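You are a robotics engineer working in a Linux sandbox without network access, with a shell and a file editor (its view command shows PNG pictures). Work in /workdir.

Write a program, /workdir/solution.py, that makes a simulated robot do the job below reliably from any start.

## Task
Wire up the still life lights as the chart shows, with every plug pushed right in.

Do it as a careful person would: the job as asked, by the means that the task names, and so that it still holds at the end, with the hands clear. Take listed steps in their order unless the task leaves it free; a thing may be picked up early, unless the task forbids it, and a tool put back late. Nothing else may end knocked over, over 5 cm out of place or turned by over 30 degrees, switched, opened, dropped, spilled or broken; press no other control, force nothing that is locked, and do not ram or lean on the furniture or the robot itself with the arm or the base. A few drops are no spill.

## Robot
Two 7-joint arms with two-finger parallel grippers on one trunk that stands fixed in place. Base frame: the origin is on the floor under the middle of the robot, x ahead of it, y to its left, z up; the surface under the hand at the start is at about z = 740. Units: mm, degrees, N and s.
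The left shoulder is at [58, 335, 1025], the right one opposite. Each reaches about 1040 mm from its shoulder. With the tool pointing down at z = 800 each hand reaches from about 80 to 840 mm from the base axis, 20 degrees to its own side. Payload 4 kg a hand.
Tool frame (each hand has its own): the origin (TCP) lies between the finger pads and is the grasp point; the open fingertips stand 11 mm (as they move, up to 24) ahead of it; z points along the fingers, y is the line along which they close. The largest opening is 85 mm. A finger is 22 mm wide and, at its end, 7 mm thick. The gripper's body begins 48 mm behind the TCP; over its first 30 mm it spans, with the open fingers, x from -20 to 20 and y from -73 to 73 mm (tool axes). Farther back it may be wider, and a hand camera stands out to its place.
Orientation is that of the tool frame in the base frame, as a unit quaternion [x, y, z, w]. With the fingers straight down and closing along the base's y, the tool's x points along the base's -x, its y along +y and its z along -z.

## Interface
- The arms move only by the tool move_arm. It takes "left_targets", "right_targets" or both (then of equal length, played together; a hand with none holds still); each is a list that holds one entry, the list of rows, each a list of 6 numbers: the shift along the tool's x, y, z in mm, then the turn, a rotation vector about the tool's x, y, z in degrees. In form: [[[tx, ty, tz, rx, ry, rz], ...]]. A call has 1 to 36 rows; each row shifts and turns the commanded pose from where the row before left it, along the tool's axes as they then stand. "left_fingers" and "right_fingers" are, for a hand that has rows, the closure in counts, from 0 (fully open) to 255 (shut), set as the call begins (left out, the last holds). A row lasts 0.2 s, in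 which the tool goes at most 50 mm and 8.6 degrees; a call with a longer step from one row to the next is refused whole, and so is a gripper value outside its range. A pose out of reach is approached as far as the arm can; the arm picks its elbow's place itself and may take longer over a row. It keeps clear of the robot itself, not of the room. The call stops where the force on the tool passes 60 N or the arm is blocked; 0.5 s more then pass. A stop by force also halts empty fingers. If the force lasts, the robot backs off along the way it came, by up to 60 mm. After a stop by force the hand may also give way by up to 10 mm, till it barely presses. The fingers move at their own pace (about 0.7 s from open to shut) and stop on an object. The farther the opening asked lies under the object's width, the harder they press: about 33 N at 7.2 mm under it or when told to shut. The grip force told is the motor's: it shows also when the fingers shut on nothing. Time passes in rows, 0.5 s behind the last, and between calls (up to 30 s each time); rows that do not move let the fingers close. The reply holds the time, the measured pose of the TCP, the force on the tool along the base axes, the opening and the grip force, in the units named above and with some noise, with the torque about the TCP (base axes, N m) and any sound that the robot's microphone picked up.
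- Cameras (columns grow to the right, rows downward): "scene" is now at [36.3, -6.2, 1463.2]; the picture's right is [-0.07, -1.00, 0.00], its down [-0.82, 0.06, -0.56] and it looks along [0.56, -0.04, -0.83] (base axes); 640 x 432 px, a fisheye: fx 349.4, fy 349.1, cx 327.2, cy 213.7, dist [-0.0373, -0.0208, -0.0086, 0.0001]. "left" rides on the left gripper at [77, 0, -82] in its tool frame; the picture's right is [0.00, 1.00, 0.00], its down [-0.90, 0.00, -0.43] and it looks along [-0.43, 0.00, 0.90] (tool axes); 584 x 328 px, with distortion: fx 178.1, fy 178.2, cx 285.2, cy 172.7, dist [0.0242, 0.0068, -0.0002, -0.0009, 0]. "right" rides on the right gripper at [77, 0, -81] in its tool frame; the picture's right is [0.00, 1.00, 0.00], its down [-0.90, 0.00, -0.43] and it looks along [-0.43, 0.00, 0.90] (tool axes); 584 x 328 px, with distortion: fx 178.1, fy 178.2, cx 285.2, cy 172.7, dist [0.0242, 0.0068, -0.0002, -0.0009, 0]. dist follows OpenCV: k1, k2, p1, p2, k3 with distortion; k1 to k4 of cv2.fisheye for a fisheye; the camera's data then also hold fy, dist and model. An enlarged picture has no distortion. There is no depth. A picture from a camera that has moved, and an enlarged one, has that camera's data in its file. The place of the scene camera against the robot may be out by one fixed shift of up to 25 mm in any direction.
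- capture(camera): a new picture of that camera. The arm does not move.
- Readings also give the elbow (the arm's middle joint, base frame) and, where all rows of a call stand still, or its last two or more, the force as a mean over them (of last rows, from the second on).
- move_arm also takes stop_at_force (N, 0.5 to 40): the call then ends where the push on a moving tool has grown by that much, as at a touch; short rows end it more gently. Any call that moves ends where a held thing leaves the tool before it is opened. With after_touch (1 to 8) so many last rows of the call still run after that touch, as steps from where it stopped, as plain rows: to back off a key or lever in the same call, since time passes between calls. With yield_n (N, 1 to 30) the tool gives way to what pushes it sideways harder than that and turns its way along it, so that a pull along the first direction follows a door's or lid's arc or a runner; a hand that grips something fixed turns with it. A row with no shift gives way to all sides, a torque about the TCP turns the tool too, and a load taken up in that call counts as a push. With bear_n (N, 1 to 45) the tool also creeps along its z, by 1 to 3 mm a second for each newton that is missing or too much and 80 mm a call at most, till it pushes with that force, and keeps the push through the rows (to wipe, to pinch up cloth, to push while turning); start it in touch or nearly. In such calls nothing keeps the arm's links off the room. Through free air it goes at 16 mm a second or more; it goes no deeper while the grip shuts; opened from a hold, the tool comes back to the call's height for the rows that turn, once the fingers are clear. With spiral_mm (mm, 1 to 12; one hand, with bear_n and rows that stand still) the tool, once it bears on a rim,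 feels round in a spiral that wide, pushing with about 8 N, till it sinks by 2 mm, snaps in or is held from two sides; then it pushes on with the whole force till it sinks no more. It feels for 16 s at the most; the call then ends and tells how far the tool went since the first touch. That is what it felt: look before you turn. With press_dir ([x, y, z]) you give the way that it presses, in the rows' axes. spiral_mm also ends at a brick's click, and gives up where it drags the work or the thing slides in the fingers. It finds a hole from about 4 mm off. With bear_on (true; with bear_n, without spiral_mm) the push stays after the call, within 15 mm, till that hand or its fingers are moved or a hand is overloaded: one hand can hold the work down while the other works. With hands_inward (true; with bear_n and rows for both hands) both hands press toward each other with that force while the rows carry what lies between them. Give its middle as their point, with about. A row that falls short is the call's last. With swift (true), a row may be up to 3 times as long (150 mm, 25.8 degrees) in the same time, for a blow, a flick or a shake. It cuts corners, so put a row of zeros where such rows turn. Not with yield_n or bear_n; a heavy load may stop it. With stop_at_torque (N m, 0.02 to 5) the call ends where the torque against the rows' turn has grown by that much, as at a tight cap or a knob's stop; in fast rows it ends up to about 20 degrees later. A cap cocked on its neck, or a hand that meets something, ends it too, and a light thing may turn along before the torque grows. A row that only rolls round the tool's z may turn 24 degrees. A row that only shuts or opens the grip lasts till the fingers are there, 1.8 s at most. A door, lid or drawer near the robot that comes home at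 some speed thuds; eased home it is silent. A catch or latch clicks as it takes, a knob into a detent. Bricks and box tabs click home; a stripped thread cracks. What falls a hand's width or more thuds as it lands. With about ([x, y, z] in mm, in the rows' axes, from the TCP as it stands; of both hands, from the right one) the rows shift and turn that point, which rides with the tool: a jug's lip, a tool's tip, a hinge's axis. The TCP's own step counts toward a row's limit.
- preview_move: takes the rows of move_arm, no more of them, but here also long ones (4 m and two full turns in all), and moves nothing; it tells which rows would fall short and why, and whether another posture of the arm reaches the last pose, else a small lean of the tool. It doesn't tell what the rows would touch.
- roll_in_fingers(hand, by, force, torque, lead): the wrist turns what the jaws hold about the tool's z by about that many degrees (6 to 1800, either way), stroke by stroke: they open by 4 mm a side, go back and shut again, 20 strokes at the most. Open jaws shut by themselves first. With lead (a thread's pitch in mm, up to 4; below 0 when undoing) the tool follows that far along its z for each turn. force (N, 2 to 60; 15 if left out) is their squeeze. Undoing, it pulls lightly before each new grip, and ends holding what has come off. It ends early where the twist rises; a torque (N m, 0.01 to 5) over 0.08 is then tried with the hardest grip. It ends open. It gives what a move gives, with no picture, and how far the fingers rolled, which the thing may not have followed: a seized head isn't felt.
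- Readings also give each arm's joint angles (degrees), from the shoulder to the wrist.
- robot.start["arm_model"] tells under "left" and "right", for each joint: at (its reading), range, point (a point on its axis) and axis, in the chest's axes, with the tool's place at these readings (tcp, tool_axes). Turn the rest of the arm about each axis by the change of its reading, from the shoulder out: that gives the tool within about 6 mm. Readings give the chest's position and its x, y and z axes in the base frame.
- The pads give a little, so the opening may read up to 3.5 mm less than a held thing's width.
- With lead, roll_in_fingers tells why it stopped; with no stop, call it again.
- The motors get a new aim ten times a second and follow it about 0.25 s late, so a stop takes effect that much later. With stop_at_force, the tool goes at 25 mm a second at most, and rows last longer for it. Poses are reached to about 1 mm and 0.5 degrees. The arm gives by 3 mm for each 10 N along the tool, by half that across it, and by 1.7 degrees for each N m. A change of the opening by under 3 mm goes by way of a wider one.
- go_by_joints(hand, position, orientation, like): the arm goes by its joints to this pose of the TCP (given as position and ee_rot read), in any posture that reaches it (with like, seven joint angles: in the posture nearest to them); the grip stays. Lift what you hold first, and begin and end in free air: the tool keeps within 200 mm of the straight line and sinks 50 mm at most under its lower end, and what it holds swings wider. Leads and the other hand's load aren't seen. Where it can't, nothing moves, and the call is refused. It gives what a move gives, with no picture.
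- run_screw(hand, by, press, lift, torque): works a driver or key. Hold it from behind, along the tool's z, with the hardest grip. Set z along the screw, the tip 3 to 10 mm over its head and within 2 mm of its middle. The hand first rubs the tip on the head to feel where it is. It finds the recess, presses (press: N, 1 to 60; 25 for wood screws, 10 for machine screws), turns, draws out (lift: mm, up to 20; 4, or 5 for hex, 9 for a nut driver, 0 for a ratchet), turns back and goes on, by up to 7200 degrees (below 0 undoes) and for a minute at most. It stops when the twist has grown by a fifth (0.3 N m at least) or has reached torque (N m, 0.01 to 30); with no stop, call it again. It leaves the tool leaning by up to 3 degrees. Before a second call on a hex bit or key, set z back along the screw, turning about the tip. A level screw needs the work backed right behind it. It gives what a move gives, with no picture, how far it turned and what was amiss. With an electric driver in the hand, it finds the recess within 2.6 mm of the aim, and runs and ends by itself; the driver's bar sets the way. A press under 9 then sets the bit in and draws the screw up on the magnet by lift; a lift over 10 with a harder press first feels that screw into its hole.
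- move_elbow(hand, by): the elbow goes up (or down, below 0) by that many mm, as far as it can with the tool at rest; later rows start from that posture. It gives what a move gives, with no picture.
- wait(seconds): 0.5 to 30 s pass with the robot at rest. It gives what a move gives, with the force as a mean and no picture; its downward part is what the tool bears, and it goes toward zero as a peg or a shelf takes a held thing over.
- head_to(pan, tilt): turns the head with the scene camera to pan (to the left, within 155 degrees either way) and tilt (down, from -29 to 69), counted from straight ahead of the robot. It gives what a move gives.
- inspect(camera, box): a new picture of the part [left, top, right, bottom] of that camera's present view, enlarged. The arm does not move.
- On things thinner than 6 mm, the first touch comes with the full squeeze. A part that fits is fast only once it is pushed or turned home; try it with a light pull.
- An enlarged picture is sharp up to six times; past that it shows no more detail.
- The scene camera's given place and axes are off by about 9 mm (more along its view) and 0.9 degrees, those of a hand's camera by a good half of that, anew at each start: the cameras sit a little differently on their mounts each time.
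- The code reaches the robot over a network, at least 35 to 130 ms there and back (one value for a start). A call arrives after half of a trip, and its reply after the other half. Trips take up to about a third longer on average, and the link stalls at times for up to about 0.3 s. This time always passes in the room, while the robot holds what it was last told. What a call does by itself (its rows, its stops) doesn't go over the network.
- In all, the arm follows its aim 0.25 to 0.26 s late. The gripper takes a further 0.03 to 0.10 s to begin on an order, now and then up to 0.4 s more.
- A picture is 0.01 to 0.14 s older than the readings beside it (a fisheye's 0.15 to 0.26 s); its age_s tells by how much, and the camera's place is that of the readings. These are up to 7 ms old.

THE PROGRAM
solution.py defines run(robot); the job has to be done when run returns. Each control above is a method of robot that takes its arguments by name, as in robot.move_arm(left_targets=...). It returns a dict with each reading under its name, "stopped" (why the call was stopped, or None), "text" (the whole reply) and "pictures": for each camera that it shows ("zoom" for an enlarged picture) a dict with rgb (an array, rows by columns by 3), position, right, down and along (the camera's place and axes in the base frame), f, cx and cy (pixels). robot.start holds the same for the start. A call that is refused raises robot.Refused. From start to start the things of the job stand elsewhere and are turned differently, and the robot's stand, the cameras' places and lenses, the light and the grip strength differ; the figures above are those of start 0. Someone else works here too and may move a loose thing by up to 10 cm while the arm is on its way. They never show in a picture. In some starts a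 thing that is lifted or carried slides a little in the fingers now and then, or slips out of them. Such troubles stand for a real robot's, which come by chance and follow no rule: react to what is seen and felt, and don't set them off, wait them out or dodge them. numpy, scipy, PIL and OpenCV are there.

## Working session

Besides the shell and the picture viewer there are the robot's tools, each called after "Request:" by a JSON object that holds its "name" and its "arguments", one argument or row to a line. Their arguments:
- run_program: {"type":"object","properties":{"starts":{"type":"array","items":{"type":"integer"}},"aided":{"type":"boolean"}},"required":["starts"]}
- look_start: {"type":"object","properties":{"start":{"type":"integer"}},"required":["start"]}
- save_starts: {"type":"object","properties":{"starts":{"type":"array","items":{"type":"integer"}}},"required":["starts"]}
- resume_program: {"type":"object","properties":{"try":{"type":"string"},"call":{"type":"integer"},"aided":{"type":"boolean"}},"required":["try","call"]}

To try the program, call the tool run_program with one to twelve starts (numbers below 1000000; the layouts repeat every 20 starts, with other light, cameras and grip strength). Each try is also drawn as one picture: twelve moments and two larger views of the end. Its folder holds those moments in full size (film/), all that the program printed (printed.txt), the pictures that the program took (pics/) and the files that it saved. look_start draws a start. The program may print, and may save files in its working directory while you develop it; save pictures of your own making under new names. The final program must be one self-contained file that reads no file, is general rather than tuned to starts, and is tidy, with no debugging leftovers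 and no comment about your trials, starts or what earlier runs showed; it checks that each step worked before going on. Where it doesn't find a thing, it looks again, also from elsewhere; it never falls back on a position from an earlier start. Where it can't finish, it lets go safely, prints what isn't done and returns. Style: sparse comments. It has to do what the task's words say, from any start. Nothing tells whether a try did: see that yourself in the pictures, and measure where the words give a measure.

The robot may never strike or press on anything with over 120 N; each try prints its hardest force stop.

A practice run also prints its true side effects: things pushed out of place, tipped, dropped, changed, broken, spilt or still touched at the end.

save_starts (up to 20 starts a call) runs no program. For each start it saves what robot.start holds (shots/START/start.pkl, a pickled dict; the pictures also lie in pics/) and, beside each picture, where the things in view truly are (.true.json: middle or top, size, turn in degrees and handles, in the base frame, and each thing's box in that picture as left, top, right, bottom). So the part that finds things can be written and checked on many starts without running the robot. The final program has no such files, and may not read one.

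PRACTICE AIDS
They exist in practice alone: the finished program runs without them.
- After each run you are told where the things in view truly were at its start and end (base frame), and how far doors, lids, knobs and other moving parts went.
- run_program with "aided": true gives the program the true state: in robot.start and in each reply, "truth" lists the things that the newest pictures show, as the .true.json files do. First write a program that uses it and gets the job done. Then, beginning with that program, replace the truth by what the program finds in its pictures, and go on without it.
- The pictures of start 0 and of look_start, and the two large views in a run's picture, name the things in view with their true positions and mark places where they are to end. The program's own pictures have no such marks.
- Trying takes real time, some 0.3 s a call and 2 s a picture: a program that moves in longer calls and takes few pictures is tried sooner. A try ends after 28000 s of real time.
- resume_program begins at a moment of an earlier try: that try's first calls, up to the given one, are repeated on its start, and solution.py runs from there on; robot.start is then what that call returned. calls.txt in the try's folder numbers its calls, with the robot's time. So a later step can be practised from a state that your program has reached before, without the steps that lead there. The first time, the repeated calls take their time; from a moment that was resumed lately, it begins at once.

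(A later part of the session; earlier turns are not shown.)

```bash
cd /workdir; cat > lib0.py <<'EOF'
import numpy as np, cv2, pickle
from scipy.spatial.transform import Rotation as Rot
np.set_printoptions(precision=2,suppress=True,linewidth=200)
def tool(yaw=0, tilt=0):
    return (Rot.from_euler('z',yaw,degrees=True)*Rot.from_euler('y',180-tilt,degrees=True)).as_matrix()
def hd(a): return np.array([np.cos(np.radians(a)),np.sin(np.radians(a)),0])
UP=np.array([0,0,1.])
class B:
    def __init__(s,robot):
        s.r=robot; s.last=robot.start; s.D=[]
        s.cmd={h:s.pose(h) for h in ('left','right')}
    def pose(s,h):
        return np.array(s.last[h+'_position'],float), Rot.from_quat(s.last[h+'_ee_rot']).as_matrix()
    def rows(s,h,p,R,step=40,ang=7,n=None):
        p0,R0=s.cmd[h]
        rv=Rot.from_matrix(R0.T@R).as_rotvec()
        if n is None: n=int(max(1,np.ceil(np.linalg.norm(p-p0)/step),np.ceil(np.degrees(np.linalg.norm(rv))/ang)))
        out=[];Rc=R0
        for i in range(n):
            out.append([float(v) for v in list(Rc.T@(p-p0)/n)+list(np.degrees(rv)/n)])
            Rc=Rc@Rot.from_rotvec(rv/n).as_matrix()
        return out
    def go(s,h,p=None,R=None,fingers=None,step=40,still=1,**kw):
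        if p is None: p=s.cmd[h][0]
        if R is None: R=s.cmd[h][1]
        p=np.array(p,float)
        a={h+'_targets':[s.rows(h,p,R,step)+[[0]*6]*still]}
        if fingers is not None: a[h+'_fingers']=fingers
        r=s.r.move_arm(**a,**kw); s.last=r
        q,Q=s.pose(h)
        if r['stopped'] or 'bear_n' in kw:
            p0=s.cmd[h][0]; d=p-p0
            s.cmd[h]=(p0+d*((q-p0)@d)/(d@d) if d@d>1e-6 and 'bear_n' not in kw else q,R)
            print([l for l in r['text'].split('\n') if not l.startswith(('left_','right_','chest','head','time','right j','left j'))])
        else: s.cmd[h]=(p,R)
        print('go',h,p,'->',q,'ang',np.degrees(Rot.from_matrix(Q.T@R).as_rotvec()),'F',r[h+'_ft_force'],'T',r[h+'_wrist_torque'],'w',r[h+'_gripper_width'],r[h+'_finger_force'],'t',r['time'],[l for l in r['text'].split('\n') if 'sound' in l or 'heard' in l])
        return r
    def by(s,h,d,**kw): return s.go(h,s.cmd[h][0]+d,**kw)
    def aim(s,h,pt,w):
        p,R=s.pose(h); C=p+R@np.array([77,0,-82.]); ax=R@np.array([[0,1,0],[-.9023,0,-.4312],[-.4312,0,.9023]]).T
        v=ax.T@(np.array(pt)-C); u=285.2+178.1*v[0]/v[2]; vv=172.7+178.1*v[1]/v[2]
        hh=w*328/584
        u=np.clip(u,w/2,584-w/2); vv=np.clip(vv,hh/2,328-hh/2)
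        return [int(u-w/2),int(vv-hh/2),int(u+w/2),int(vv+hh/2)]
    def shot(s,h,pt,w,tag=''):
        r=s.r.inspect(camera=h,box=s.aim(h,pt,w)); p=dict(r['pictures']['zoom']); p['tag']=tag; p['hand']=h
        p['tcp']=s.last[h+'_position']; p['q']=s.last[h+'_ee_rot']; p['w']=s.last[h+'_gripper_width']; p['truth']=r.get('truth'); s.D.append(p)
        pickle.dump(s.D,open('D.pkl','wb'))
        return r
def tr(r,*names):
    for t in r.get('truth',[]):
        if any(n in t['name'] for n in names) and 'yaw' in t: print('   truth',t['name'],t['centre'],t['yaw'],t['tilt'],t['foot_top_z'])
EOF
cat > sheet.py <<'EOF'
import pickle,cv2,numpy as np,sys
D=pickle.load(open(sys.argv[1],'rb'))
a,b=(int(sys.argv[2]),int(sys.argv[3])) if len(sys.argv)>2 else (0,99)
ims=[]
for i,p in list(enumerate(D))[a:b]:
    im=p['rgb'][:330,:586,::-1].copy(); cv2.putText(im,f"{i} {p.get('hand')} {p.get('tag')}",(4,14),0,.5,(0,255,255),1)
    im=cv2.copyMakeBorder(im,0,330-im.shape[0],0,586-im.shape[1],0); ims.append(im)
while len(ims)%3: ims.append(ims[0]*0)
cv2.imwrite('tmp/a.png',np.vstack([np.hstack(ims[i:i+3]) for i in range(0,len(ims),3)]))
EOF
cat lib0.py > solution.py; cat >> solution.py <<'EOF'
def run(robot):
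    b=B(robot); h='right'; T=10
    b.go('left',[500,300,1040],tool())
    a=-16; G=np.array([595,-14,746.5])-2*hd(a); R=tool(a,T); p=G-21*R[:,2]
    b.go(h,p+[0,0,60],R,fingers=165)
    b.shot(h,G,150,'above')
    b.go(h,p,R,step=15,still=2)
    b.shot(h,G,110,'around')
    b.go(h,fingers=255,still=4)
    b.shot(h,G,98,'held')
    b.by(h,[0,0,50],step=20)
    tr(b.shot(h,G+[0,0,50],98,'lifted'),'white')
    S=np.array([668.6,-72.6,780]); a=-6; n=hd(a); R=tool(a,T); off=21*R[:,2]+25*n
    b.go(h,S-15*n-off,R,still=2)
    tr(b.shot(h,S-10*n,98,'pre'),'white')
    b.go('left',[590,90,850],tool(-60,20),still=2)
    b.shot('left',S-10*n,98,'pre')
    b.go(h,S-3*n-off,R,still=2,step=5)
    b.shot(h,S-10*n,98,'pre3')
    for k in range(16):
        r=b.by(h,1.2*n,still=2)
        if k%4==3:
            b.shot('left',S-10*n,98,'in%d'%k); tr(b.shot(h,S-10*n,98,'in%d'%k),'white','dimmer')
        if np.linalg.norm(r[h+'_ft_force'])>30: break
EOF
```

```text
(no output)
```

Request:
{"name": "run_program", "arguments": {
  "starts": [0],
  "aided": true
}}

```text
start 0: the program ran to its end; ended at 35 s after 39 calls; force stops 0; side effects: white lead b is still touched; picture: runs/005_start0/film.png
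truly, at the start (base frame, mm): green lead middle [513.0, 130.0, 742.0]; green plug middle [584.0, 214.0, 746.0], turned -54.0 degrees; green plug middle [613.0, 173.0, 746.0], turned -48.0 degrees; white lead middle [497.0, 35.0, 744.0]; white plug middle [609.0, 33.0, 746.0], turned -100.0 degrees; white plug middle [595.0, -14.0, 746.0], turned -106.0 degrees; black lead middle [488.0, -139.0, 742.0]; black plug middle [570.0, -65.0, 746.0], turned -61.0 degrees; black plug middle [594.0, -109.0, 746.0], turned -61.0 degrees; yellow lead middle [425.0, -266.0, 740.0]; yellow plug middle [528.0, -230.0, 746.0], turned -84.0 degrees; yellow plug middle [533.0, -278.0, 746.0], turned -84.0 degrees; cream spotlight middle [749.0, -290.0, 807.0], turned -90.0 degrees; red spotlight middle [732.0, 306.0, 807.0], turned -89.0 degrees; blue spotlight middle [750.0, -185.0, 807.0], turned -90.0 degrees; battery pack middle [735.0, 190.0, 782.0], turned -90.0 degrees
truly, at the end (base frame, mm): green lead middle [513.0, 130.0, 742.0]; green plug middle [584.0, 214.0, 747.0], turned -54.0 degrees; green plug middle [613.0, 173.0, 747.0], turned -49.0 degrees; white lead middle [526.0, -15.0, 751.0]; white plug middle [612.0, 32.0, 747.0], turned -94.0 degrees; white plug middle [657.0, -72.0, 780.0], turned -96.0 degrees; black lead middle [488.0, -139.0, 742.0]; black plug middle [570.0, -65.0, 747.0], turned -61.0 degrees; black plug middle [594.0, -109.0, 747.0], turned -61.0 degrees; yellow lead middle [425.0, -266.0, 740.0]; yellow plug middle [528.0, -230.0, 746.0], turned -84.0 degrees; yellow plug middle [533.0, -278.0, 746.0], turned -84.0 degrees; lamp dimmer middle [727.0, -3.0, 777.0], turned -95.0 degrees; blue spotlight middle [750.0, -185.0, 807.0],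 turned -90.0 degrees; battery pack middle [735.0, 190.0, 782.0], turned -90.0 degrees; cream spotlight middle [749.0, -290.0, 807.0], turned -90.0 degrees
]
   truth white plug [612.0, 32.0, 747.0] -96.0 90 [739.0, 754.0]
   truth white plug [646.0, -70.0, 780.0] -96.0 90 [773.0, 787.0]
   truth lamp dimmer [726.0, -3.0, 777.0] -96.0 0 [740.0, 815.0]
go right [643.09 -69.92 800.68] -> [641.6 -69.7 799.4] ang [ 0.04 -0.24 -0.1 ] F [-2.7, 1.3, -1.0] T [0.04, 0.1, 0.04] w 12.8 32.4 t 21.1 []
go right [644.29 -70.04 800.68] -> [642.3 -70.  799.3] ang [ 0.04 -0.24 -0.1 ] F [-2.9, 1.9, -1.8] T [0.03, 0.1, 0.07] w 12.8 32.4 t 22.3 []
go right [645.48 -70.17 800.68] -> [643.1 -69.9 799.5] ang [ 0.05 -0.35  0.01] F [-4.4, 1.5, -2.2] T [0.03, 0.17, 0.04] w 12.8 32.9 t 23.5 []
go right [646.67 -70.3  800.68] -> [644.1 -70.  799.3] ang [ 0.06 -0.35  0.13] F [-5.4, 1.8, -0.8] T [0.04, 0.11, 0.01] w 12.8 32.7 t 24.6 []
   truth white plug [612.0, 32.0, 747.0] -95.0 90 [739.0, 754.0]
   truth white plug [650.0, -71.0, 780.0] -96.0 90 [773.0, 787.0]
   truth lamp dimmer [726.0, -3.0, 777.0] -96.0 0 [740.0, 815.0]
go right [647.87 -70.42 800.68] -> [644.8 -70.1 799.3] ang [ 0.06 -0.35  0.13] F [-6.8, 1.0, 0.4] T [0.03, 0.14, 0.01] w 12.8 32.2 t 26.0 []
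go right [649.06 -70.55 800.68] -> [645.3 -70.1 799.4] ang [ 0.05 -0.58  0.13] F [-8.0, 1.0, 0.1] T [0.03, 0.17, -0.05] w 12.8 32.2 t 27.2 []
go right [650.25 -70.67 800.68] -> [647.  -70.3 799.4] ang [ 0.05 -0.46  0.13] F [-6.4, 1.4, -0.3] T [0.03, 0.17, 0.06] w 12.8 32.7 t 28.3 []
go right [651.45 -70.8  800.68] -> [648.1 -70.4 799.7] ang [ 0.05 -0.46  0.13] F [-7.5, 1.5, -0.9] T [0.01, 0.16, 0.02] w 12.8 32.6 t 29.5 []
   truth white plug [612.0, 32.0, 747.0] -94.0 90 [739.0, 754.0]
   truth white plug [654.0, -71.0, 780.0] -96.0 89 [773.0, 787.0]
   truth lamp dimmer [726.0, -3.0, 777.0] -96.0 0 [740.0, 815.0]
go right [652.64 -70.92 800.68] -> [649.4 -70.7 799.4] ang [ 0.05 -0.46  0.13] F [-7.1, 0.9, -1.6] T [-0.01, 0.16, -0.02] w 12.8 32.4 t 30.8 ['heard: snap']
go right [653.83 -71.05 800.68] -> [650.2 -71.  799.3] ang [ 0.05 -0.46  0.13] F [-8.4, 1.0, 0.1] T [0.01, 0.15, 0.0] w 12.8 33.0 t 32.0 []
go right [655.03 -71.17 800.68] -> [650.4 -71.1 799.3] ang [-0.07 -0.57  0.14] F [-8.4, 0.4, -1.0] T [0.03, 0.16, 0.04] w 12.8 32.7 t 33.2 []
go right [656.22 -71.3  800.68] -> [651.6 -71.3 799.6] ang [-0.18 -0.57  0.15] F [-9.6, -0.7, 0.4] T [0.01, 0.13, 0.03] w 12.8 32.6 t 34.4 []
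   truth white plug [612.0, 32.0, 747.0] -94.0 90 [739.0, 754.0]
   truth white plug [657.0, -72.0, 780.0] -96.0 90 [773.0, 787.0]
   truth lamp dimmer [727.0, -3.0, 777.0] -95.0 0 [740.0, 815.0]
```

```bash
cd /workdir; head -22 runs/005*/printed.txt | cut -c1-200; python3 sheet.py runs/005*/D.pkl
```

```text
go left [ 500.  300. 1040.] -> [ 499.   299.1 1040. ] ang [-0.11 -0.    0.  ] F [-0.3, 0.1, 0.0] T [-0.01, -0.02, 0.0] w 85.1 0.1 t 1.2 []
go right [589.57 -12.44 827.18] -> [589.6 -15.5 824.4] ang [-0.11 -0.14  0.09] F [-0.8, -0.3, -0.2] T [0.0, 0.05, 0.0] w 30.1 0.1 t 3.9 []
go right [589.57 -12.44 767.18] -> [588.4 -14.2 765.6] ang [ 0.02 -0.04  0.08] F [0.4, -0.1, -0.5] T [0.01, -0.02, 0.0] w 30.1 0.1 t 5.8 []
go right [589.57 -12.44 767.18] -> [588.5 -14.2 765.8] ang [ 0.02 -0.04  0.08] F [-0.8, 0.8, 1.0] T [0.0, 0.0, 0.05] w 12.8 32.5 t 7.6 []
go right [589.57 -12.44 817.18] -> [587.9 -12.6 816.8] ang [ 0.02 -0.04  0.08] F [-0.5, 0.2, -0.4] T [0.0, -0.02, -0.01] w 12.8 32.4 t 9.1 []
   truth white plug [609.0, 33.0, 747.0] -101.0 90 [739.0, 754.0]
   truth white plug [593.0, -14.0, 797.0] -106.0 91 [791.0, 804.0]
go right [625.19 -68.04 800.68] -> [622.6 -69.  800.1] ang [-0.07 -0.   -0.21] F [0.0, 0.2, -0.7] T [0.01, -0.03, 0.01] w 12.8 33.1 t 10.5 []
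   truth white plug [611.0, 33.0, 747.0] -100.0 90 [739.0, 754.0]
   truth white plug [629.0, -69.0, 781.0] -96.0 91 [774.0, 788.0]
go left [590.  90. 850.] -> [590.9  91.6 849.6] ang [0.17 0.02 0.28] F [0.7, -0.3, -0.7] T [0.0, 0.03, 0.02] w 85.1 0.0 t 13.4 []
go right [637.13 -69.29 800.68] -> [637.1 -69.5 799.4] ang [-0.07 -0.   -0.21] F [0.5, -0.7, 0.0] T [0.02, -0.03, -0.01] w 12.8 32.6 t 15.0 []
go right [638.32 -69.42 800.68] -> [638.2 -69.7 800. ] ang [ 0.05 -0.01 -0.22] F [-1.0, 0.0, 0.5] T [0.02, 0.03, 0.0] w 12.8 32.5 t 16.3 []
go right [639.51 -69.54 800.68] -> [639.3 -69.7 799.8] ang [-0.07 -0.   -0.21] F [0.0, -0.1, 0.3] T [0.0, 0.01, 0.02] w 12.8 32.7 t 17.4 []
go right [640.71 -69.67 800.68] -> [639.9 -69.5 799.5] ang [ 0.04 -0.12 -0.22] F [0.4, 0.7, -1.3] T [0.03, 0.09, 0.01] w 12.8 32.7 t 18.6 []
go right [641.9  -69.79 800.68] -> [640.1 -69.6 799.6] ang [ 0.04 -0.24 -0.1 ] F [-1.7, 2.1, -2.0] T [0.02, 0.12, 0.03] w 12.8 32.4 t 19.8 []
   truth white plug [612.0, 32.0, 747.0] -96.0 90 [739.0, 754.0]
   truth white plug [646.0, -70.0, 780.0] -96.0 90 [773.0, 787.0]
   truth lamp dimmer [726.0, -3.0, 777.0] -96.0 0 [740.0, 815.0]
go right [643.09 -69.92 800.68] -> [641.6 -69.7 799.4] ang [ 0.04 -0.24 -0.1 ] F [-2.7, 1.3, -1.0] T [0.04, 0.1, 0.04] w 12.8 32.4 t 21.1 []
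go right [644.29 -70.04 800.68] -> [642.3 -70.  799.3] ang [ 0.04 -0.24 -0.1 ] F [-2.9, 1.9, -1.8] T [0.03, 0.1, 0.07] w 12.8 32.4 t 22.3 []
go right [645.48 -70.17 800.68] -> [643.1 -69.9 799.5] ang [ 0.05 -0.35  0.01] F [-4.4, 1.5, -2.2] T [0.03, 0.17, 0.04] w 12.8 32.9 t 23.5 []
```

View /workdir/tmp/a.png

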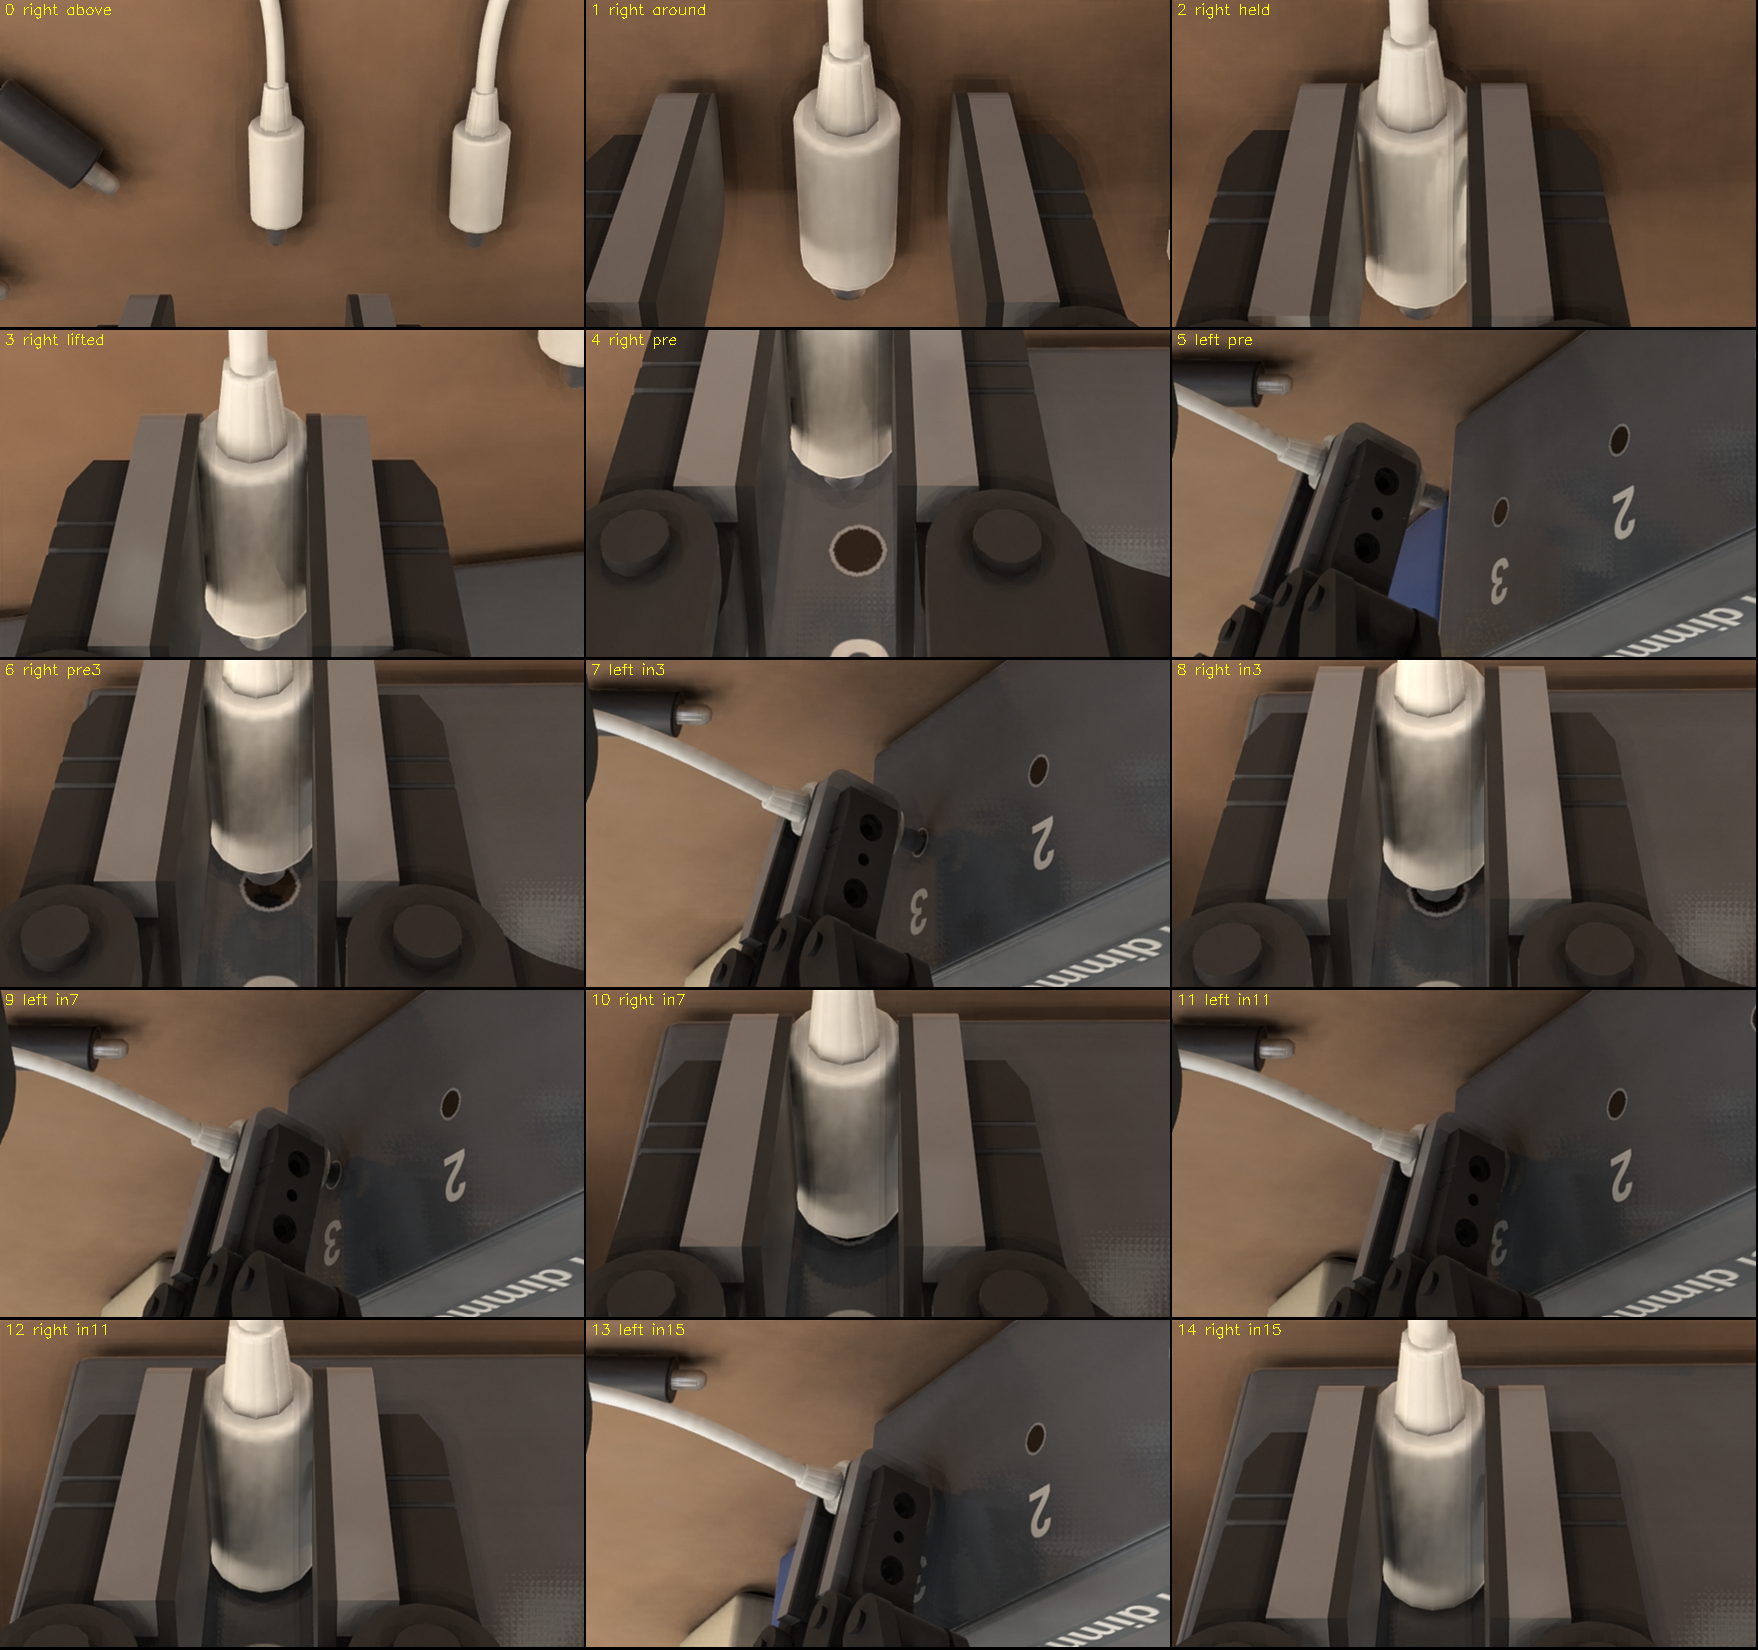

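```bash
cd /workdir; cat runs/005*/calls.txt | head -16; cat lib0.py > solution.py; cat >> solution.py <<'EOF'
def run(robot):
    b=B(robot); h='right'; T=10
    S=np.array([668.6,-72.6,780]); a=-6; n=hd(a); R=tool(a,T); off=21*R[:,2]+25*n; t=np.cross(UP,n)
    for dy,dz in ((0,1.5),(0,-2),(1.5,0),(2.2,0),(3,0),(0,2.5),(0,-3.5),(0,0)):
        print('---',dy,dz)
        p=S-off+dy*t+dz*UP
        b.go(h,p-10*n,R,still=1)
        b.go(h,p-3*n,R,still=1)
        r=b.go(h,p+6*n,step=1,stop_at_force=5,still=0)
        print('depth',(b.pose(h)[0]-p)@n,'lat',(b.pose(h)[0]-S+off)@t,(b.pose(h)[0]-S+off)[2])
        r=b.by(h,2*n,still=2)
        print('depth',(b.pose(h)[0]-p)@n,'lat',(b.pose(h)[0]-S+off)@t,(b.pose(h)[0]-S+off)[2]);tr(r,'white','dimmer')
        b.go(h,p-10*n,R,still=1,step=5)
    b.go(h,p-3*n,R,still=1)
    r=b.go(h,p+50*n,step=3,stop_at_force=20,still=0)
    tr(b.shot(h,S,150,'pushed'),'white','dimmer')
    for k in range(10):
        r=b.by(h,-1.5*n,still=2)
    tr(b.shot(h,S,150,'pulled'),'white','dimmer')
    r=b.by(h,50*n,step=3,stop_at_force=20,still=0)
    b.go(h,fingers=170,still=3)
    b.by(h,[0,0,40],step=20)
    tr(b.shot(h,S,150,'released'),'white','dimmer')
    b.go(h,[690,-72,870],tool(-6,0),fingers=0)
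    tr(b.shot(h,S,100,'above'),'white','dimmer')
EOF
```

```text
1 1.2 s move_arm
2 3.9 s move_arm
3 4.0 s inspect
4 5.8 s move_arm
5 5.8 s inspect
6 7.6 s move_arm
7 7.7 s inspect
8 9.1 s move_arm
9 9.1 s inspect
10 10.5 s move_arm
11 10.6 s inspect
12 13.4 s move_arm
13 13.4 s inspect
14 15.0 s move_arm
15 15.1 s inspect
16 16.3 s move_arm
```

Request:
{"name": "resume_program", "arguments": {
  "try": "005_start0",
  "call": 10,
  "aided": true
}}

```text
start 0: the program ran to its end; ended at 90 s after 60 calls; force stops 0; side effects: none; picture: runs/006_start0/film.png
truly, at the start (base frame, mm): green lead middle [513.0, 130.0, 742.0]; green plug middle [584.0, 214.0, 746.0], turned -54.0 degrees; green plug middle [613.0, 173.0, 746.0], turned -48.0 degrees; white lead middle [497.0, 35.0, 744.0]; white plug middle [609.0, 33.0, 746.0], turned -100.0 degrees; white plug middle [595.0, -14.0, 746.0], turned -106.0 degrees; black lead middle [488.0, -139.0, 742.0]; black plug middle [570.0, -65.0, 746.0], turned -61.0 degrees; black plug middle [594.0, -109.0, 746.0], turned -61.0 degrees; yellow lead middle [425.0, -266.0, 740.0]; yellow plug middle [528.0, -230.0, 746.0], turned -84.0 degrees; yellow plug middle [533.0, -278.0, 746.0], turned -84.0 degrees; cream spotlight middle [749.0, -290.0, 807.0], turned -90.0 degrees; red spotlight middle [732.0, 306.0, 807.0], turned -89.0 degrees; blue spotlight middle [750.0, -185.0, 807.0], turned -90.0 degrees; battery pack middle [735.0, 190.0, 782.0], turned -90.0 degrees
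truly, at the end (base frame, mm): green lead middle [513.0, 130.0, 742.0]; green plug middle [584.0, 214.0, 747.0], turned -54.0 degrees; green plug middle [613.0, 173.0, 747.0], turned -49.0 degrees; white lead middle [535.0, -31.0, 750.0]; white plug middle [615.0, 32.0, 747.0], turned -81.0 degrees; white plug middle [672.0, -76.0, 780.0], turned -93.0 degrees; black lead middle [488.0, -139.0, 742.0]; black plug middle [570.0, -65.0, 747.0], turned -61.0 degrees; black plug middle [594.0, -109.0, 747.0], turned -61.0 degrees; yellow lead middle [425.0, -266.0, 740.0]; yellow plug middle [528.0, -230.0, 746.0], turned -84.0 degrees; yellow plug middle [533.0, -278.0, 746.0], turned -84.0 degrees; lamp dimmer middle [736.0, -2.0, 777.0], turned -90.0 degrees; blue spotlight middle [750.0, -185.0, 807.0], turned -90.0 degrees; cream spotlight middle [749.0, -290.0, 807.0], turned -90.0 degrees; wiring chart middle [951.0, 49.0, 903.0], turned -88.0 degrees
, -1.0] T [-0.01, -0.04, 0.1] w 12.6 32.7 t 73.8 []
go right [663.64 -72.08 800.68] -> [666.3 -74.3 798.4] ang [-0.32 -1.14  0.28] F [5.0, 1.1, -1.1] T [0.02, -0.02, 0.07] w 12.6 32.8 t 74.9 []
go right [662.15 -71.92 800.68] -> [664.8 -73.9 798.3] ang [-0.31 -1.03  0.28] F [5.6, 1.8, -2.1] T [0.03, -0.09, 0.09] w 12.6 32.7 t 76.1 []
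go right [660.66 -71.77 800.68] -> [663.8 -74.1 798.2] ang [-0.31 -1.03  0.28] F [4.8, 1.8, -2.0] T [0.0, -0.07, 0.04] w 12.6 32.4 t 77.3 []
go right [659.16 -71.61 800.68] -> [661.7 -73.5 798.5] ang [-0.31 -1.03  0.28] F [5.0, 1.5, -1.5] T [0.02, -0.04, 0.05] w 12.6 32.6 t 78.5 []
go right [657.67 -71.45 800.68] -> [660.2 -73.2 798.3] ang [-0.31 -1.03  0.28] F [5.3, 0.9, -2.4] T [0.05, -0.05, 0.07] w 12.6 32.5 t 79.6 []
go right [656.18 -71.29 800.68] -> [658.5 -72.8 798.3] ang [-0.31 -1.03  0.28] F [6.3, 2.5, -2.5] T [0.01, -0.08, 0.09] w 12.6 33.0 t 80.8 []
go right [654.69 -71.14 800.68] -> [657.1 -72.8 798.4] ang [-0.19 -1.03  0.38] F [5.7, 2.8, -2.1] T [0.04, -0.05, 0.08] w 12.6 32.6 t 82.0 []
go right [653.2  -70.98 800.68] -> [657.  -72.8 798.4] ang [-0.19 -1.03  0.38] F [6.0, 1.8, -2.1] T [0.06, -0.07, 0.09] w 12.6 32.6 t 83.2 []
   truth white plug [614.0, 31.0, 747.0] -85.0 90 [739.0, 754.0]
   truth white plug [661.0, -73.0, 780.0] -96.0 91 [772.0, 787.0]
   truth lamp dimmer [731.0, -3.0, 777.0] -93.0 0 [740.0, 815.0]
["stopped in row 10 (right hand): the force on the tool changed by as much as was asked; the commanded pose now lies on the row's line, as far along as the tool got"]
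go right [702.92 -76.21 800.68] -> [668.5 -74.8 798. ] ang [-0.91 -2.14  0.68] F [0.7, 0.0, 0.3] T [0.02, 0.02, 0.09] w 12.6 32.4 t 85.9 []
go right [668.73 -72.61 800.68] -> [668.9 -74.2 798.9] ang [-0.54 -1.24  0.41] F [-0.4, 0.7, 0.5] T [0.02, -0.03, -0.01] w 28.4 0.0 t 87.4 []
go right [668.73 -72.61 840.68] -> [670.3 -73.9 839.1] ang [-0.54 -1.24  0.41] F [-0.4, -0.2, 0.4] T [0.02, -0.03, -0.01] w 28.4 0.0 t 88.6 []
   truth white plug [615.0, 32.0, 747.0] -81.0 90 [740.0, 753.0]
   truth white plug [672.0, -76.0, 780.0] -93.0 91 [772.0, 787.0]
   truth lamp dimmer [736.0, -2.0, 777.0] -90.0 0 [740.0, 815.0]
go right [690. -72. 870.] -> [692.4 -74.4 867.2] ang [-0.64 -1.23  0.16] F [0.4, 0.0, 0.6] T [0.0, -0.02, 0.01] w 85.3 0.0 t 90.0 []
   truth white plug [615.0, 32.0, 747.0] -81.0 90 [740.0, 753.0]
   truth white plug [672.0, -76.0, 780.0] -93.0 91 [772.0, 787.0]
   truth lamp dimmer [736.0, -2.0, 777.0] -90.0 0 [740.0, 815.0]
```

```bash
cd /workdir; ls runs; grep -v 'truth white plug .61' runs/006*/printed.txt | cut -c1-170; python3 sheet.py runs/006*/D.pkl
```

```text
002_start0
003_start0
004_start0
005_start0
006_start0
--- 0 1.5
go right [630.17 -68.56 802.18] -> [630.2 -68.  802.6] ang [-0.16  0.    0.03] F [0.9, 0.3, -0.2] T [0.03, -0.05, -0.03] w 12.6 32.6 t 11.4 []
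go right [637.13 -69.29 802.18] -> [637.8 -68.3 802.8] ang [-0.16  0.    0.03] F [0.4, -0.1, -0.7] T [0.0, 0.0, 0.04] w 12.6 33.0 t 12.4 []
["stopped in row 8 (right hand): the force on the tool changed by as much as was asked; the commanded pose now lies on the row's line, as far along as the tool got"]
go right [646.08 -70.23 802.18] -> [643.5 -69.8 799.6] ang [ 0.03 -0.47 -0.1 ] F [0.2, -0.4, -3.0] T [0.04, 0.08, 0.0] w 12.6 32.3 t 14.6 []
depth 3.391432460112446 lat 0.16099687901305806 -1.080962813256349
go right [645.47 -70.17 802.18] -> [643.6 -69.8 799.6] ang [-0.21 -0.45 -0.19] F [-3.0, -0.8, -4.6] T [-0.02, 0.17, -0.07] w 12.6 32.6 t 15.8 []
depth 3.4908846496492956 lat 0.1714497253398258 -1.080962813256349
   truth white plug [649.0, -70.0, 780.0] -96.0 89 [774.0, 787.0]
   truth lamp dimmer [726.0, -3.0, 777.0] -96.0 0 [740.0, 815.0]
go right [630.17 -68.56 802.18] -> [630.1 -67.2 802.5] ang [-0.06 -0.   -0.09] F [-0.1, -0.3, -0.5] T [-0.01, -0.01, -0.03] w 12.6 33.1 t 17.4 []
--- 0 -2
go right [630.17 -68.56 798.68] -> [629.5 -67.2 798.7] ang [-0.06 -0.   -0.09] F [-0.6, 0.0, -0.6] T [-0.03, -0.04, 0.03] w 12.6 32.8 t 18.3 []
go right [637.13 -69.29 798.68] -> [636.5 -70.1 798.8] ang [-0.07 -0.   -0.21] F [0.4, -0.3, -0.6] T [-0.02, -0.03, -0.02] w 12.6 32.7 t 19.3 []
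["stopped in row 10 (right hand): the force on the tool changed by as much as was asked; the commanded pose now lies on the row's line, as far along as the tool got"]
go right [646.08 -70.23 798.68] -> [643.4 -69.9 799.4] ang [ 0.06  0.1  -0.1 ] F [1.7, -0.6, -0.5] T [0.01, -0.03, 0.01] w 12.6 32.8 t 22.0 []
depth 3.3024331169023617 lat 0.05109184314945457 -1.2809628132563944
go right [645.38 -70.16 798.68] -> [643.4 -69.8 799.4] ang [-0.06 -0.   -0.09] F [-1.8, -1.5, 2.2] T [-0.03, -0.02, -0.03] w 12.6 32.6 t 23.2 []
depth 3.291980270575596 lat 0.15054403268629038 -1.2809628132563944
   truth white plug [649.0, -70.0, 780.0] -96.0 90 [773.0, 787.0]
   truth lamp dimmer [726.0, -3.0, 777.0] -96.0 0 [740.0, 815.0]
go right [630.17 -68.56 798.68] -> [630.5 -68.  798.4] ang [-0.06 -0.   -0.09] F [0.2, -0.3, -0.1] T [-0.04, 0.0, 0.03] w 12.6 32.9 t 24.7 []
--- 1.5 0
go right [630.32 -67.07 800.68] -> [630.7 -66.9 800.2] ang [-0.06 -0.   -0.09] F [0.7, 0.3, -0.1] T [0.02, -0.01, 0.0] w 12.6 32.8 t 25.7 []
go right [637.28 -67.8  800.68] -> [637.3 -67.  800.6] ang [-0.06 -0.   -0.09] F [-0.1, 0.6, -0.5] T [0.01, -0.04, 0.01] w 12.6 32.4 t 26.7 []
["stopped in row 9 (right hand): the force on the tool changed by as much as was asked; the commanded pose now lies on the row's line, as far along as the tool got"]
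go right [646.23 -68.74 800.68] -> [642.4 -69.3 799.8] ang [-0.19 -0.11 -0.2 ] F [-0.1, -2.3, -2.4] T [-0.02, 0.02, -0.05] w 12.6 33.3 t 29.1 []
depth 2.245194143573506 lat 0.5432765171027735 -0.8809628132564171
go right [644.49 -68.56 800.68] -> [642.5 -69.2 800. ] ang [-0.2  -0.34 -0.2 ] F [-3.6, -3.3, -3.2] T [-0.03, 0.14, -0.02] w 12.6 33.0 t 30.3 []
depth 2.334193486783591 lat 0.6531815529663629 -0.6809628132563716
   truth white plug [648.0, -70.0, 780.0] -96.0 89 [774.0, 787.0]
   truth lamp dimmer [726.0, -3.0, 777.0] -96.0 0 [740.0, 815.0]
go right [630.32 -67.07 800.68] -> [630.  -66.4 801.6] ang [-0.06 -0.   -0.09] F [1.0, 0.0, -0.2] T [-0.01, -0.01, 0.02] w 12.6 32.6 t 31.7 []
--- 2.2 0
go right [630.4  -66.37 800.68] -> [630.  -65.4 801.4] ang [-0.06 -0.   -0.09] F [0.1, -0.5, -0.9] T [-0.03, -0.01, -0.01] w 12.6 32.7 t 32.6 []
go right [637.36 -67.1  800.68] -> [637.3 -66.3 801.3] ang [ 0.05 -0.01 -0.22] F [0.4, 0.0, 0.2] T [0.0, -0.03, 0.04] w 12.6 32.8 t 33.6 []
["stopped in row 9 (right hand): the force on the tool changed by as much as was asked; the commanded pose now lies on the row's line, as far along as the tool got"]
go right [646.31 -68.04 800.68] -> [641.3 -67.3 800.3] ang [-0.19 -0.11 -0.2 ] F [-1.0, -1.3, -1.0] T [0.01, 0.05, -0.07] w 12.6 32.5 t 36.0 []
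depth 0.942163132133021 lat 2.4173389982448987 -0.3809628132564171
go right [643.27 -67.73 800.68] -> [641.5 -67.  800.4] ang [-0.2  -0.34 -0.2 ] F [-4.6, -2.5, -0.8] T [-0.01, 0.07, -0.06] w 12.6 32.7 t 37.2 []
depth 1.1097089722264253 lat 2.7366012595089138 -0.2809628132563944
   truth white plug [647.0, -68.0, 781.0] -96.0 89 [774.0, 788.0]
   truth lamp dimmer [726.0, -3.0, 777.0] -96.0 0 [740.0, 815.0]
go right [630.4  -66.37 800.68] -> [630.7 -65.1 801. ] ang [-0.06 -0.   -0.09] F [-0.1, 0.1, 0.4] T [-0.02, -0.03, 0.01] w 12.6 33.1 t 38.6 []
--- 3 0
go right [630.48 -65.58 800.68] -> [630.7 -65.1 800.7] ang [-0.06 -0.   -0.09] F [0.5, 0.1, -1.0] T [-0.01, 0.01, -0.01] w 12.6 33.1 t 39.5 []
go right [637.44 -66.31 800.68] -> [637.  -64.9 800.3] ang [-0.06 -0.   -0.09] F [-1.0, -0.1, -0.6] T [-0.02, 0.03, -0.02] w 12.6 33.0 t 40.5 []
["stopped in row 10 (right hand): the force on the tool changed by as much as was asked; the commanded pose now lies on the row's line, as far along as the tool got"]
go right [646.39 -67.25 800.68] -> [640.8 -65.  800.1] ang [-0.06 -0.   -0.09] F [-1.1, -0.8, 0.2] T [0.02, 0.05, 0.05] w 12.6 32.7 t 43.0 []
depth 0.20448671893334874 lat 4.652475125958098 -0.5809628132563489
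go right [642.62 -66.85 800.68] -> [640.9 -65.1 800.6] ang [ 0.05 -0.35  0.01] F [-4.1, 1.3, -0.5] T [0.01, 0.08, 0.02] w 12.6 32.6 t 44.2 []
depth 0.31439175479696346 lat 4.563475782748044 -0.08096281325634891
   truth white plug [647.0, -66.0, 781.0] -96.0 89 [774.0, 788.0]
   truth lamp dimmer [726.0, -3.0, 777.0] -96.0 0 [740.0, 815.0]
go right [630.48 -65.58 800.68] -> [631.3 -65.2 800.9] ang [-0.06 -0.   -0.09] F [0.2, 1.1, 0.5] T [0.0, -0.01, 0.01] w 12.6 32.6 t 45.6 []
--- 0 2.5
go right [630.17 -68.56 803.18] -> [630.2 -67.1 803.4] ang [-0.06 -0.   -0.09] F [-0.3, 0.5, -0.5] T [0.03, 0.0, 0.02] w 12.6 33.1 t 46.5 []
go right [637.13 -69.29 803.18] -> [637.6 -67.2 803.5] ang [-0.06 -0.   -0.09] F [-0.3, 0.3, 0.8] T [-0.03, 0.03, 0.02] w 12.6 32.8 t 47.5 []
["stopped in row 9 (right hand): the force on the tool changed by as much as was asked; the commanded pose now lies on the row's line, as far along as the tool got"]
go right [646.08 -70.23 803.18] -> [642.3 -69.5 800.1] ang [ 0.05 -0.12 -0.1 ] F [0.3, 1.0, -3.1] T [-0.01, 0.06, 0.07] w 12.6 33.2 t 49.9 []
depth 2.1666476466901767 lat 0.33391929170234835 -0.5809628132563489
go right [644.25 -70.04 803.18] -> [642.2 -69.3 800.5] ang [-0.21 -0.45 -0.19] F [-3.8, -1.7, -4.8] T [0.02, 0.2, -0.04] w 12.6 32.8 t 51.0 []
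depth 2.046289764499909 lat 0.52237082444925 -0.18096281325637165
   truth white plug [648.0, -70.0, 781.0] -96.0 88 [774.0, 788.0]
   truth lamp dimmer [726.0, -3.0, 777.0] -96.0 0 [740.0, 815.0]
go right [630.17 -68.56 803.18] -> [630.  -67.3 803.1] ang [-0.06 -0.   -0.09] F [0.0, -0.8, -0.1] T [-0.01, -0.03, 0.04] w 12.6 33.0 t 52.4 []
--- 0 -3.5
go right [630.17 -68.56 797.18] -> [630.5 -67.3 796.7] ang [-0.06 -0.   -0.09] F [0.4, -0.9, -0.1] T [-0.02, -0.01, 0.02] w 12.6 32.7 t 53.4 []
go right [637.13 -69.29 797.18] -> [637.2 -68.1 796.5] ang [-0.06 -0.   -0.09] F [0.8, 0.0, -0.6] T [0.03, -0.01, -0.03] w 12.6 32.6 t 54.4 []
["stopped in row 9 (right hand): the force on the tool changed by as much as was asked; the commanded pose now lies on the row's line, as far along as the tool got"]
go right [646.08 -70.23 797.18] -> [640.8 -68.  796.3] ang [-0.06 -0.23  0.02] F [-0.3, -0.6, 0.5] T [-0.01, -0.01, 0.0] w 12.6 32.8 t 56.8 []
depth 0.5180721087362865 lat 1.668909439853278 -4.380962813256417
go right [642.61 -69.87 797.18] -> [641.  -68.  796.4] ang [-0.07 -0.35  0.02] F [-4.5, -0.8, 1.2] T [-0.02, 0.08, -0.03] w 12.6 32.6 t 58.0 []
depth 0.7169764878099864 lat 1.6898151325068136 -4.280962813256394
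   truth white plug [647.0, -69.0, 777.0] -96.0 88 [770.0, 784.0]
   truth lamp dimmer [726.0, -3.0, 777.0] -96.0 0 [740.0, 815.0]
go right [630.17 -68.56 797.18] -> [630.7 -68.  797. ] ang [-0.06 -0.23  0.02] F [0.3, -0.1, 0.0] T [0.01, 0.0, 0.0] w 12.6 32.8 t 59.3 []
--- 0 0
go right [630.17 -68.56 800.68] -> [630.4 -68.1 800.2] ang [-0.06 -0.23  0.02] F [0.6, 0.3, -0.6] T [-0.02, -0.01, -0.03] w 12.6 32.6 t 60.3 []
go right [637.13 -69.29 800.68] -> [637.8 -68.3 799.9] ang [-0.06 -0.23  0.02] F [0.5, -0.8, -0.4] T [0.01, 0.01, 0.0] w 12.6 33.0 t 61.3 []
["stopped in row 10 (right hand): the force on the tool changed by as much as was asked; the commanded pose now lies on the row's line, as far along as the tool got"]
go right [646.08 -70.23 800.68] -> [643.7 -69.5 799.9] ang [-0.06 -0.23  0.02] F [1.4, -1.0, 0.6] T [-0.01, 0.0, 0.02] w 12.6 33.0 t 63.9 []
depth 3.5589783002058497 lat 0.4802591402770727 -0.7809628132563944
go right [645.64 -70.19 800.68] -> [643.8 -69.4 800. ] ang [-0.19 -0.34 -0.08] F [-3.3, -1.8, 1.7] T [-0.05, 0.03, -0.08] w 12.6 32.2 t 65.1 []
depth 3.647977643415822 lat 0.5901641761406502 -0.6809628132563716
   truth white plug [650.0, -70.0, 781.0] -96.0 88 [773.0, 788.0]
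   truth lamp dimmer [726.0, -3.0, 777.0] -96.0 0 [740.0, 815.0]
go right [630.17 -68.56 800.68] -> [630.3 -66.6 799.9] ang [ 0.05 -0.24  0.01] F [-0.3, -0.2, -0.1] T [-0.03, 0.0, 0.01] w 12.6 33.1 t 66.6 []
go right [637.13 -69.29 800.68] -> [637.4 -68.3 799.9] ang [ 0.05 -0.24  0.01] F [1.0, -1.2, -0.5] T [-0.01, 0.0, -0.01] w 12.6 33.0 t 67.6 []
['heard: snap', "stopped in row 16 (right hand): the force on the tool changed by as much as was asked; the commanded pose now lies on the row's line, as far along as the
go right [689.84 -74.83 800.68] -> [667.9 -74.6 798.5] ang [-0.43 -1.36  0.41] F [-0.3, -0.1, -0.7] T [-0.01, 0.05, 0.08] w 12.6 32.9 t 71.3 ['heard: snap']
   truth white plug [672.0, -75.0, 780.0] -96.0 91 [773.0, 787.0]
   truth lamp dimmer [736.0, -2.0, 777.0] -90.0 0 [740.0, 815.0]
go right [666.62 -72.39 800.68] -> [667.8 -74.6 798.4] ang [-0.43 -1.25  0.4 ] F [2.8, 0.4, -0.2] T [0.01, -0.01, 0.07] w 12.6 32.8 t 72.6 []
go right [665.13 -72.24 800.68] -> [667.8 -74.6 798.4] ang [-0.32 -1.14  0.28] F [4.4, 1.4, -1.0] T [-0.01, -0.04, 0.1] w 12.6 32.7 t 73.8 []
go right [663.64 -72.08 800.68] -> [666.3 -74.3 798.4] ang [-0.32 -1.14  0.28] F [5.0, 1.1, -1.1] T [0.02, -0.02, 0.07] w 12.6 32.8 t 74.9 []
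go right [662.15 -71.92 800.68] -> [664.8 -73.9 798.3] ang [-0.31 -1.03  0.28] F [5.6, 1.8, -2.1] T [0.03, -0.09, 0.09] w 12.6 32.7 t 76.1 []
go right [660.66 -71.77 800.68] -> [663.8 -74.1 798.2] ang [-0.31 -1.03  0.28] F [4.8, 1.8, -2.0] T [0.0, -0.07, 0.04] w 12.6 32.4 t 77.3 []
go right [659.16 -71.61 800.68] -> [661.7 -73.5 798.5] ang [-0.31 -1.03  0.28] F [5.0, 1.5, -1.5] T [0.02, -0.04, 0.05] w 12.6 32.6 t 78.5 []
go right [657.67 -71.45 800.68] -> [660.2 -73.2 798.3] ang [-0.31 -1.03  0.28] F [5.3, 0.9, -2.4] T [0.05, -0.05, 0.07] w 12.6 32.5 t 79.6 []
go right [656.18 -71.29 800.68] -> [658.5 -72.8 798.3] ang [-0.31 -1.03  0.28] F [6.3, 2.5, -2.5] T [0.01, -0.08, 0.09] w 12.6 33.0 t 80.8 []
go right [654.69 -71.14 800.68] -> [657.1 -72.8 798.4] ang [-0.19 -1.03  0.38] F [5.7, 2.8, -2.1] T [0.04, -0.05, 0.08] w 12.6 32.6 t 82.0 []
go right [653.2  -70.98 800.68] -> [657.  -72.8 798.4] ang [-0.19 -1.03  0.38] F [6.0, 1.8, -2.1] T [0.06, -0.07, 0.09] w 12.6 32.6 t 83.2 []
   truth white plug [661.0, -73.0, 780.0] -96.0 91 [772.0, 787.0]
   truth lamp dimmer [731.0, -3.0, 777.0] -93.0 0 [740.0, 815.0]
["stopped in row 10 (right hand): the force on the tool changed by as much as was asked; the commanded pose now lies on the row's line, as far along as the tool got"]
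go right [702.92 -76.21 800.68] -> [668.5 -74.8 798. ] ang [-0.91 -2.14  0.68] F [0.7, 0.0, 0.3] T [0.02, 0.02, 0.09] w 12.6 32.4 t 85.9 []
go right [668.73 -72.61 800.68] -> [668.9 -74.2 798.9] ang [-0.54 -1.24  0.41] F [-0.4, 0.7, 0.5] T [0.02, -0.03, -0.01] w 28.4 0.0 t 87.4 []
go right [668.73 -72.61 840.68] -> [670.3 -73.9 839.1] ang [-0.54 -1.24  0.41] F [-0.4, -0.2, 0.4] T [0.02, -0.03, -0.01] w 28.4 0.0 t 88.6 []
   truth white plug [672.0, -76.0, 780.0] -93.0 91 [772.0, 787.0]
   truth lamp dimmer [736.0, -2.0, 777.0] -90.0 0 [740.0, 815.0]
go right [690. -72. 870.] -> [692.4 -74.4 867.2] ang [-0.64 -1.23  0.16] F [0.4, 0.0, 0.6] T [0.0, -0.02, 0.01] w 85.3 0.0 t 90.0 []
   truth white plug [672.0, -76.0, 780.0] -93.0 91 [772.0, 787.0]
   truth lamp dimmer [736.0, -2.0, 777.0] -90.0 0 [740.0, 815.0]
```

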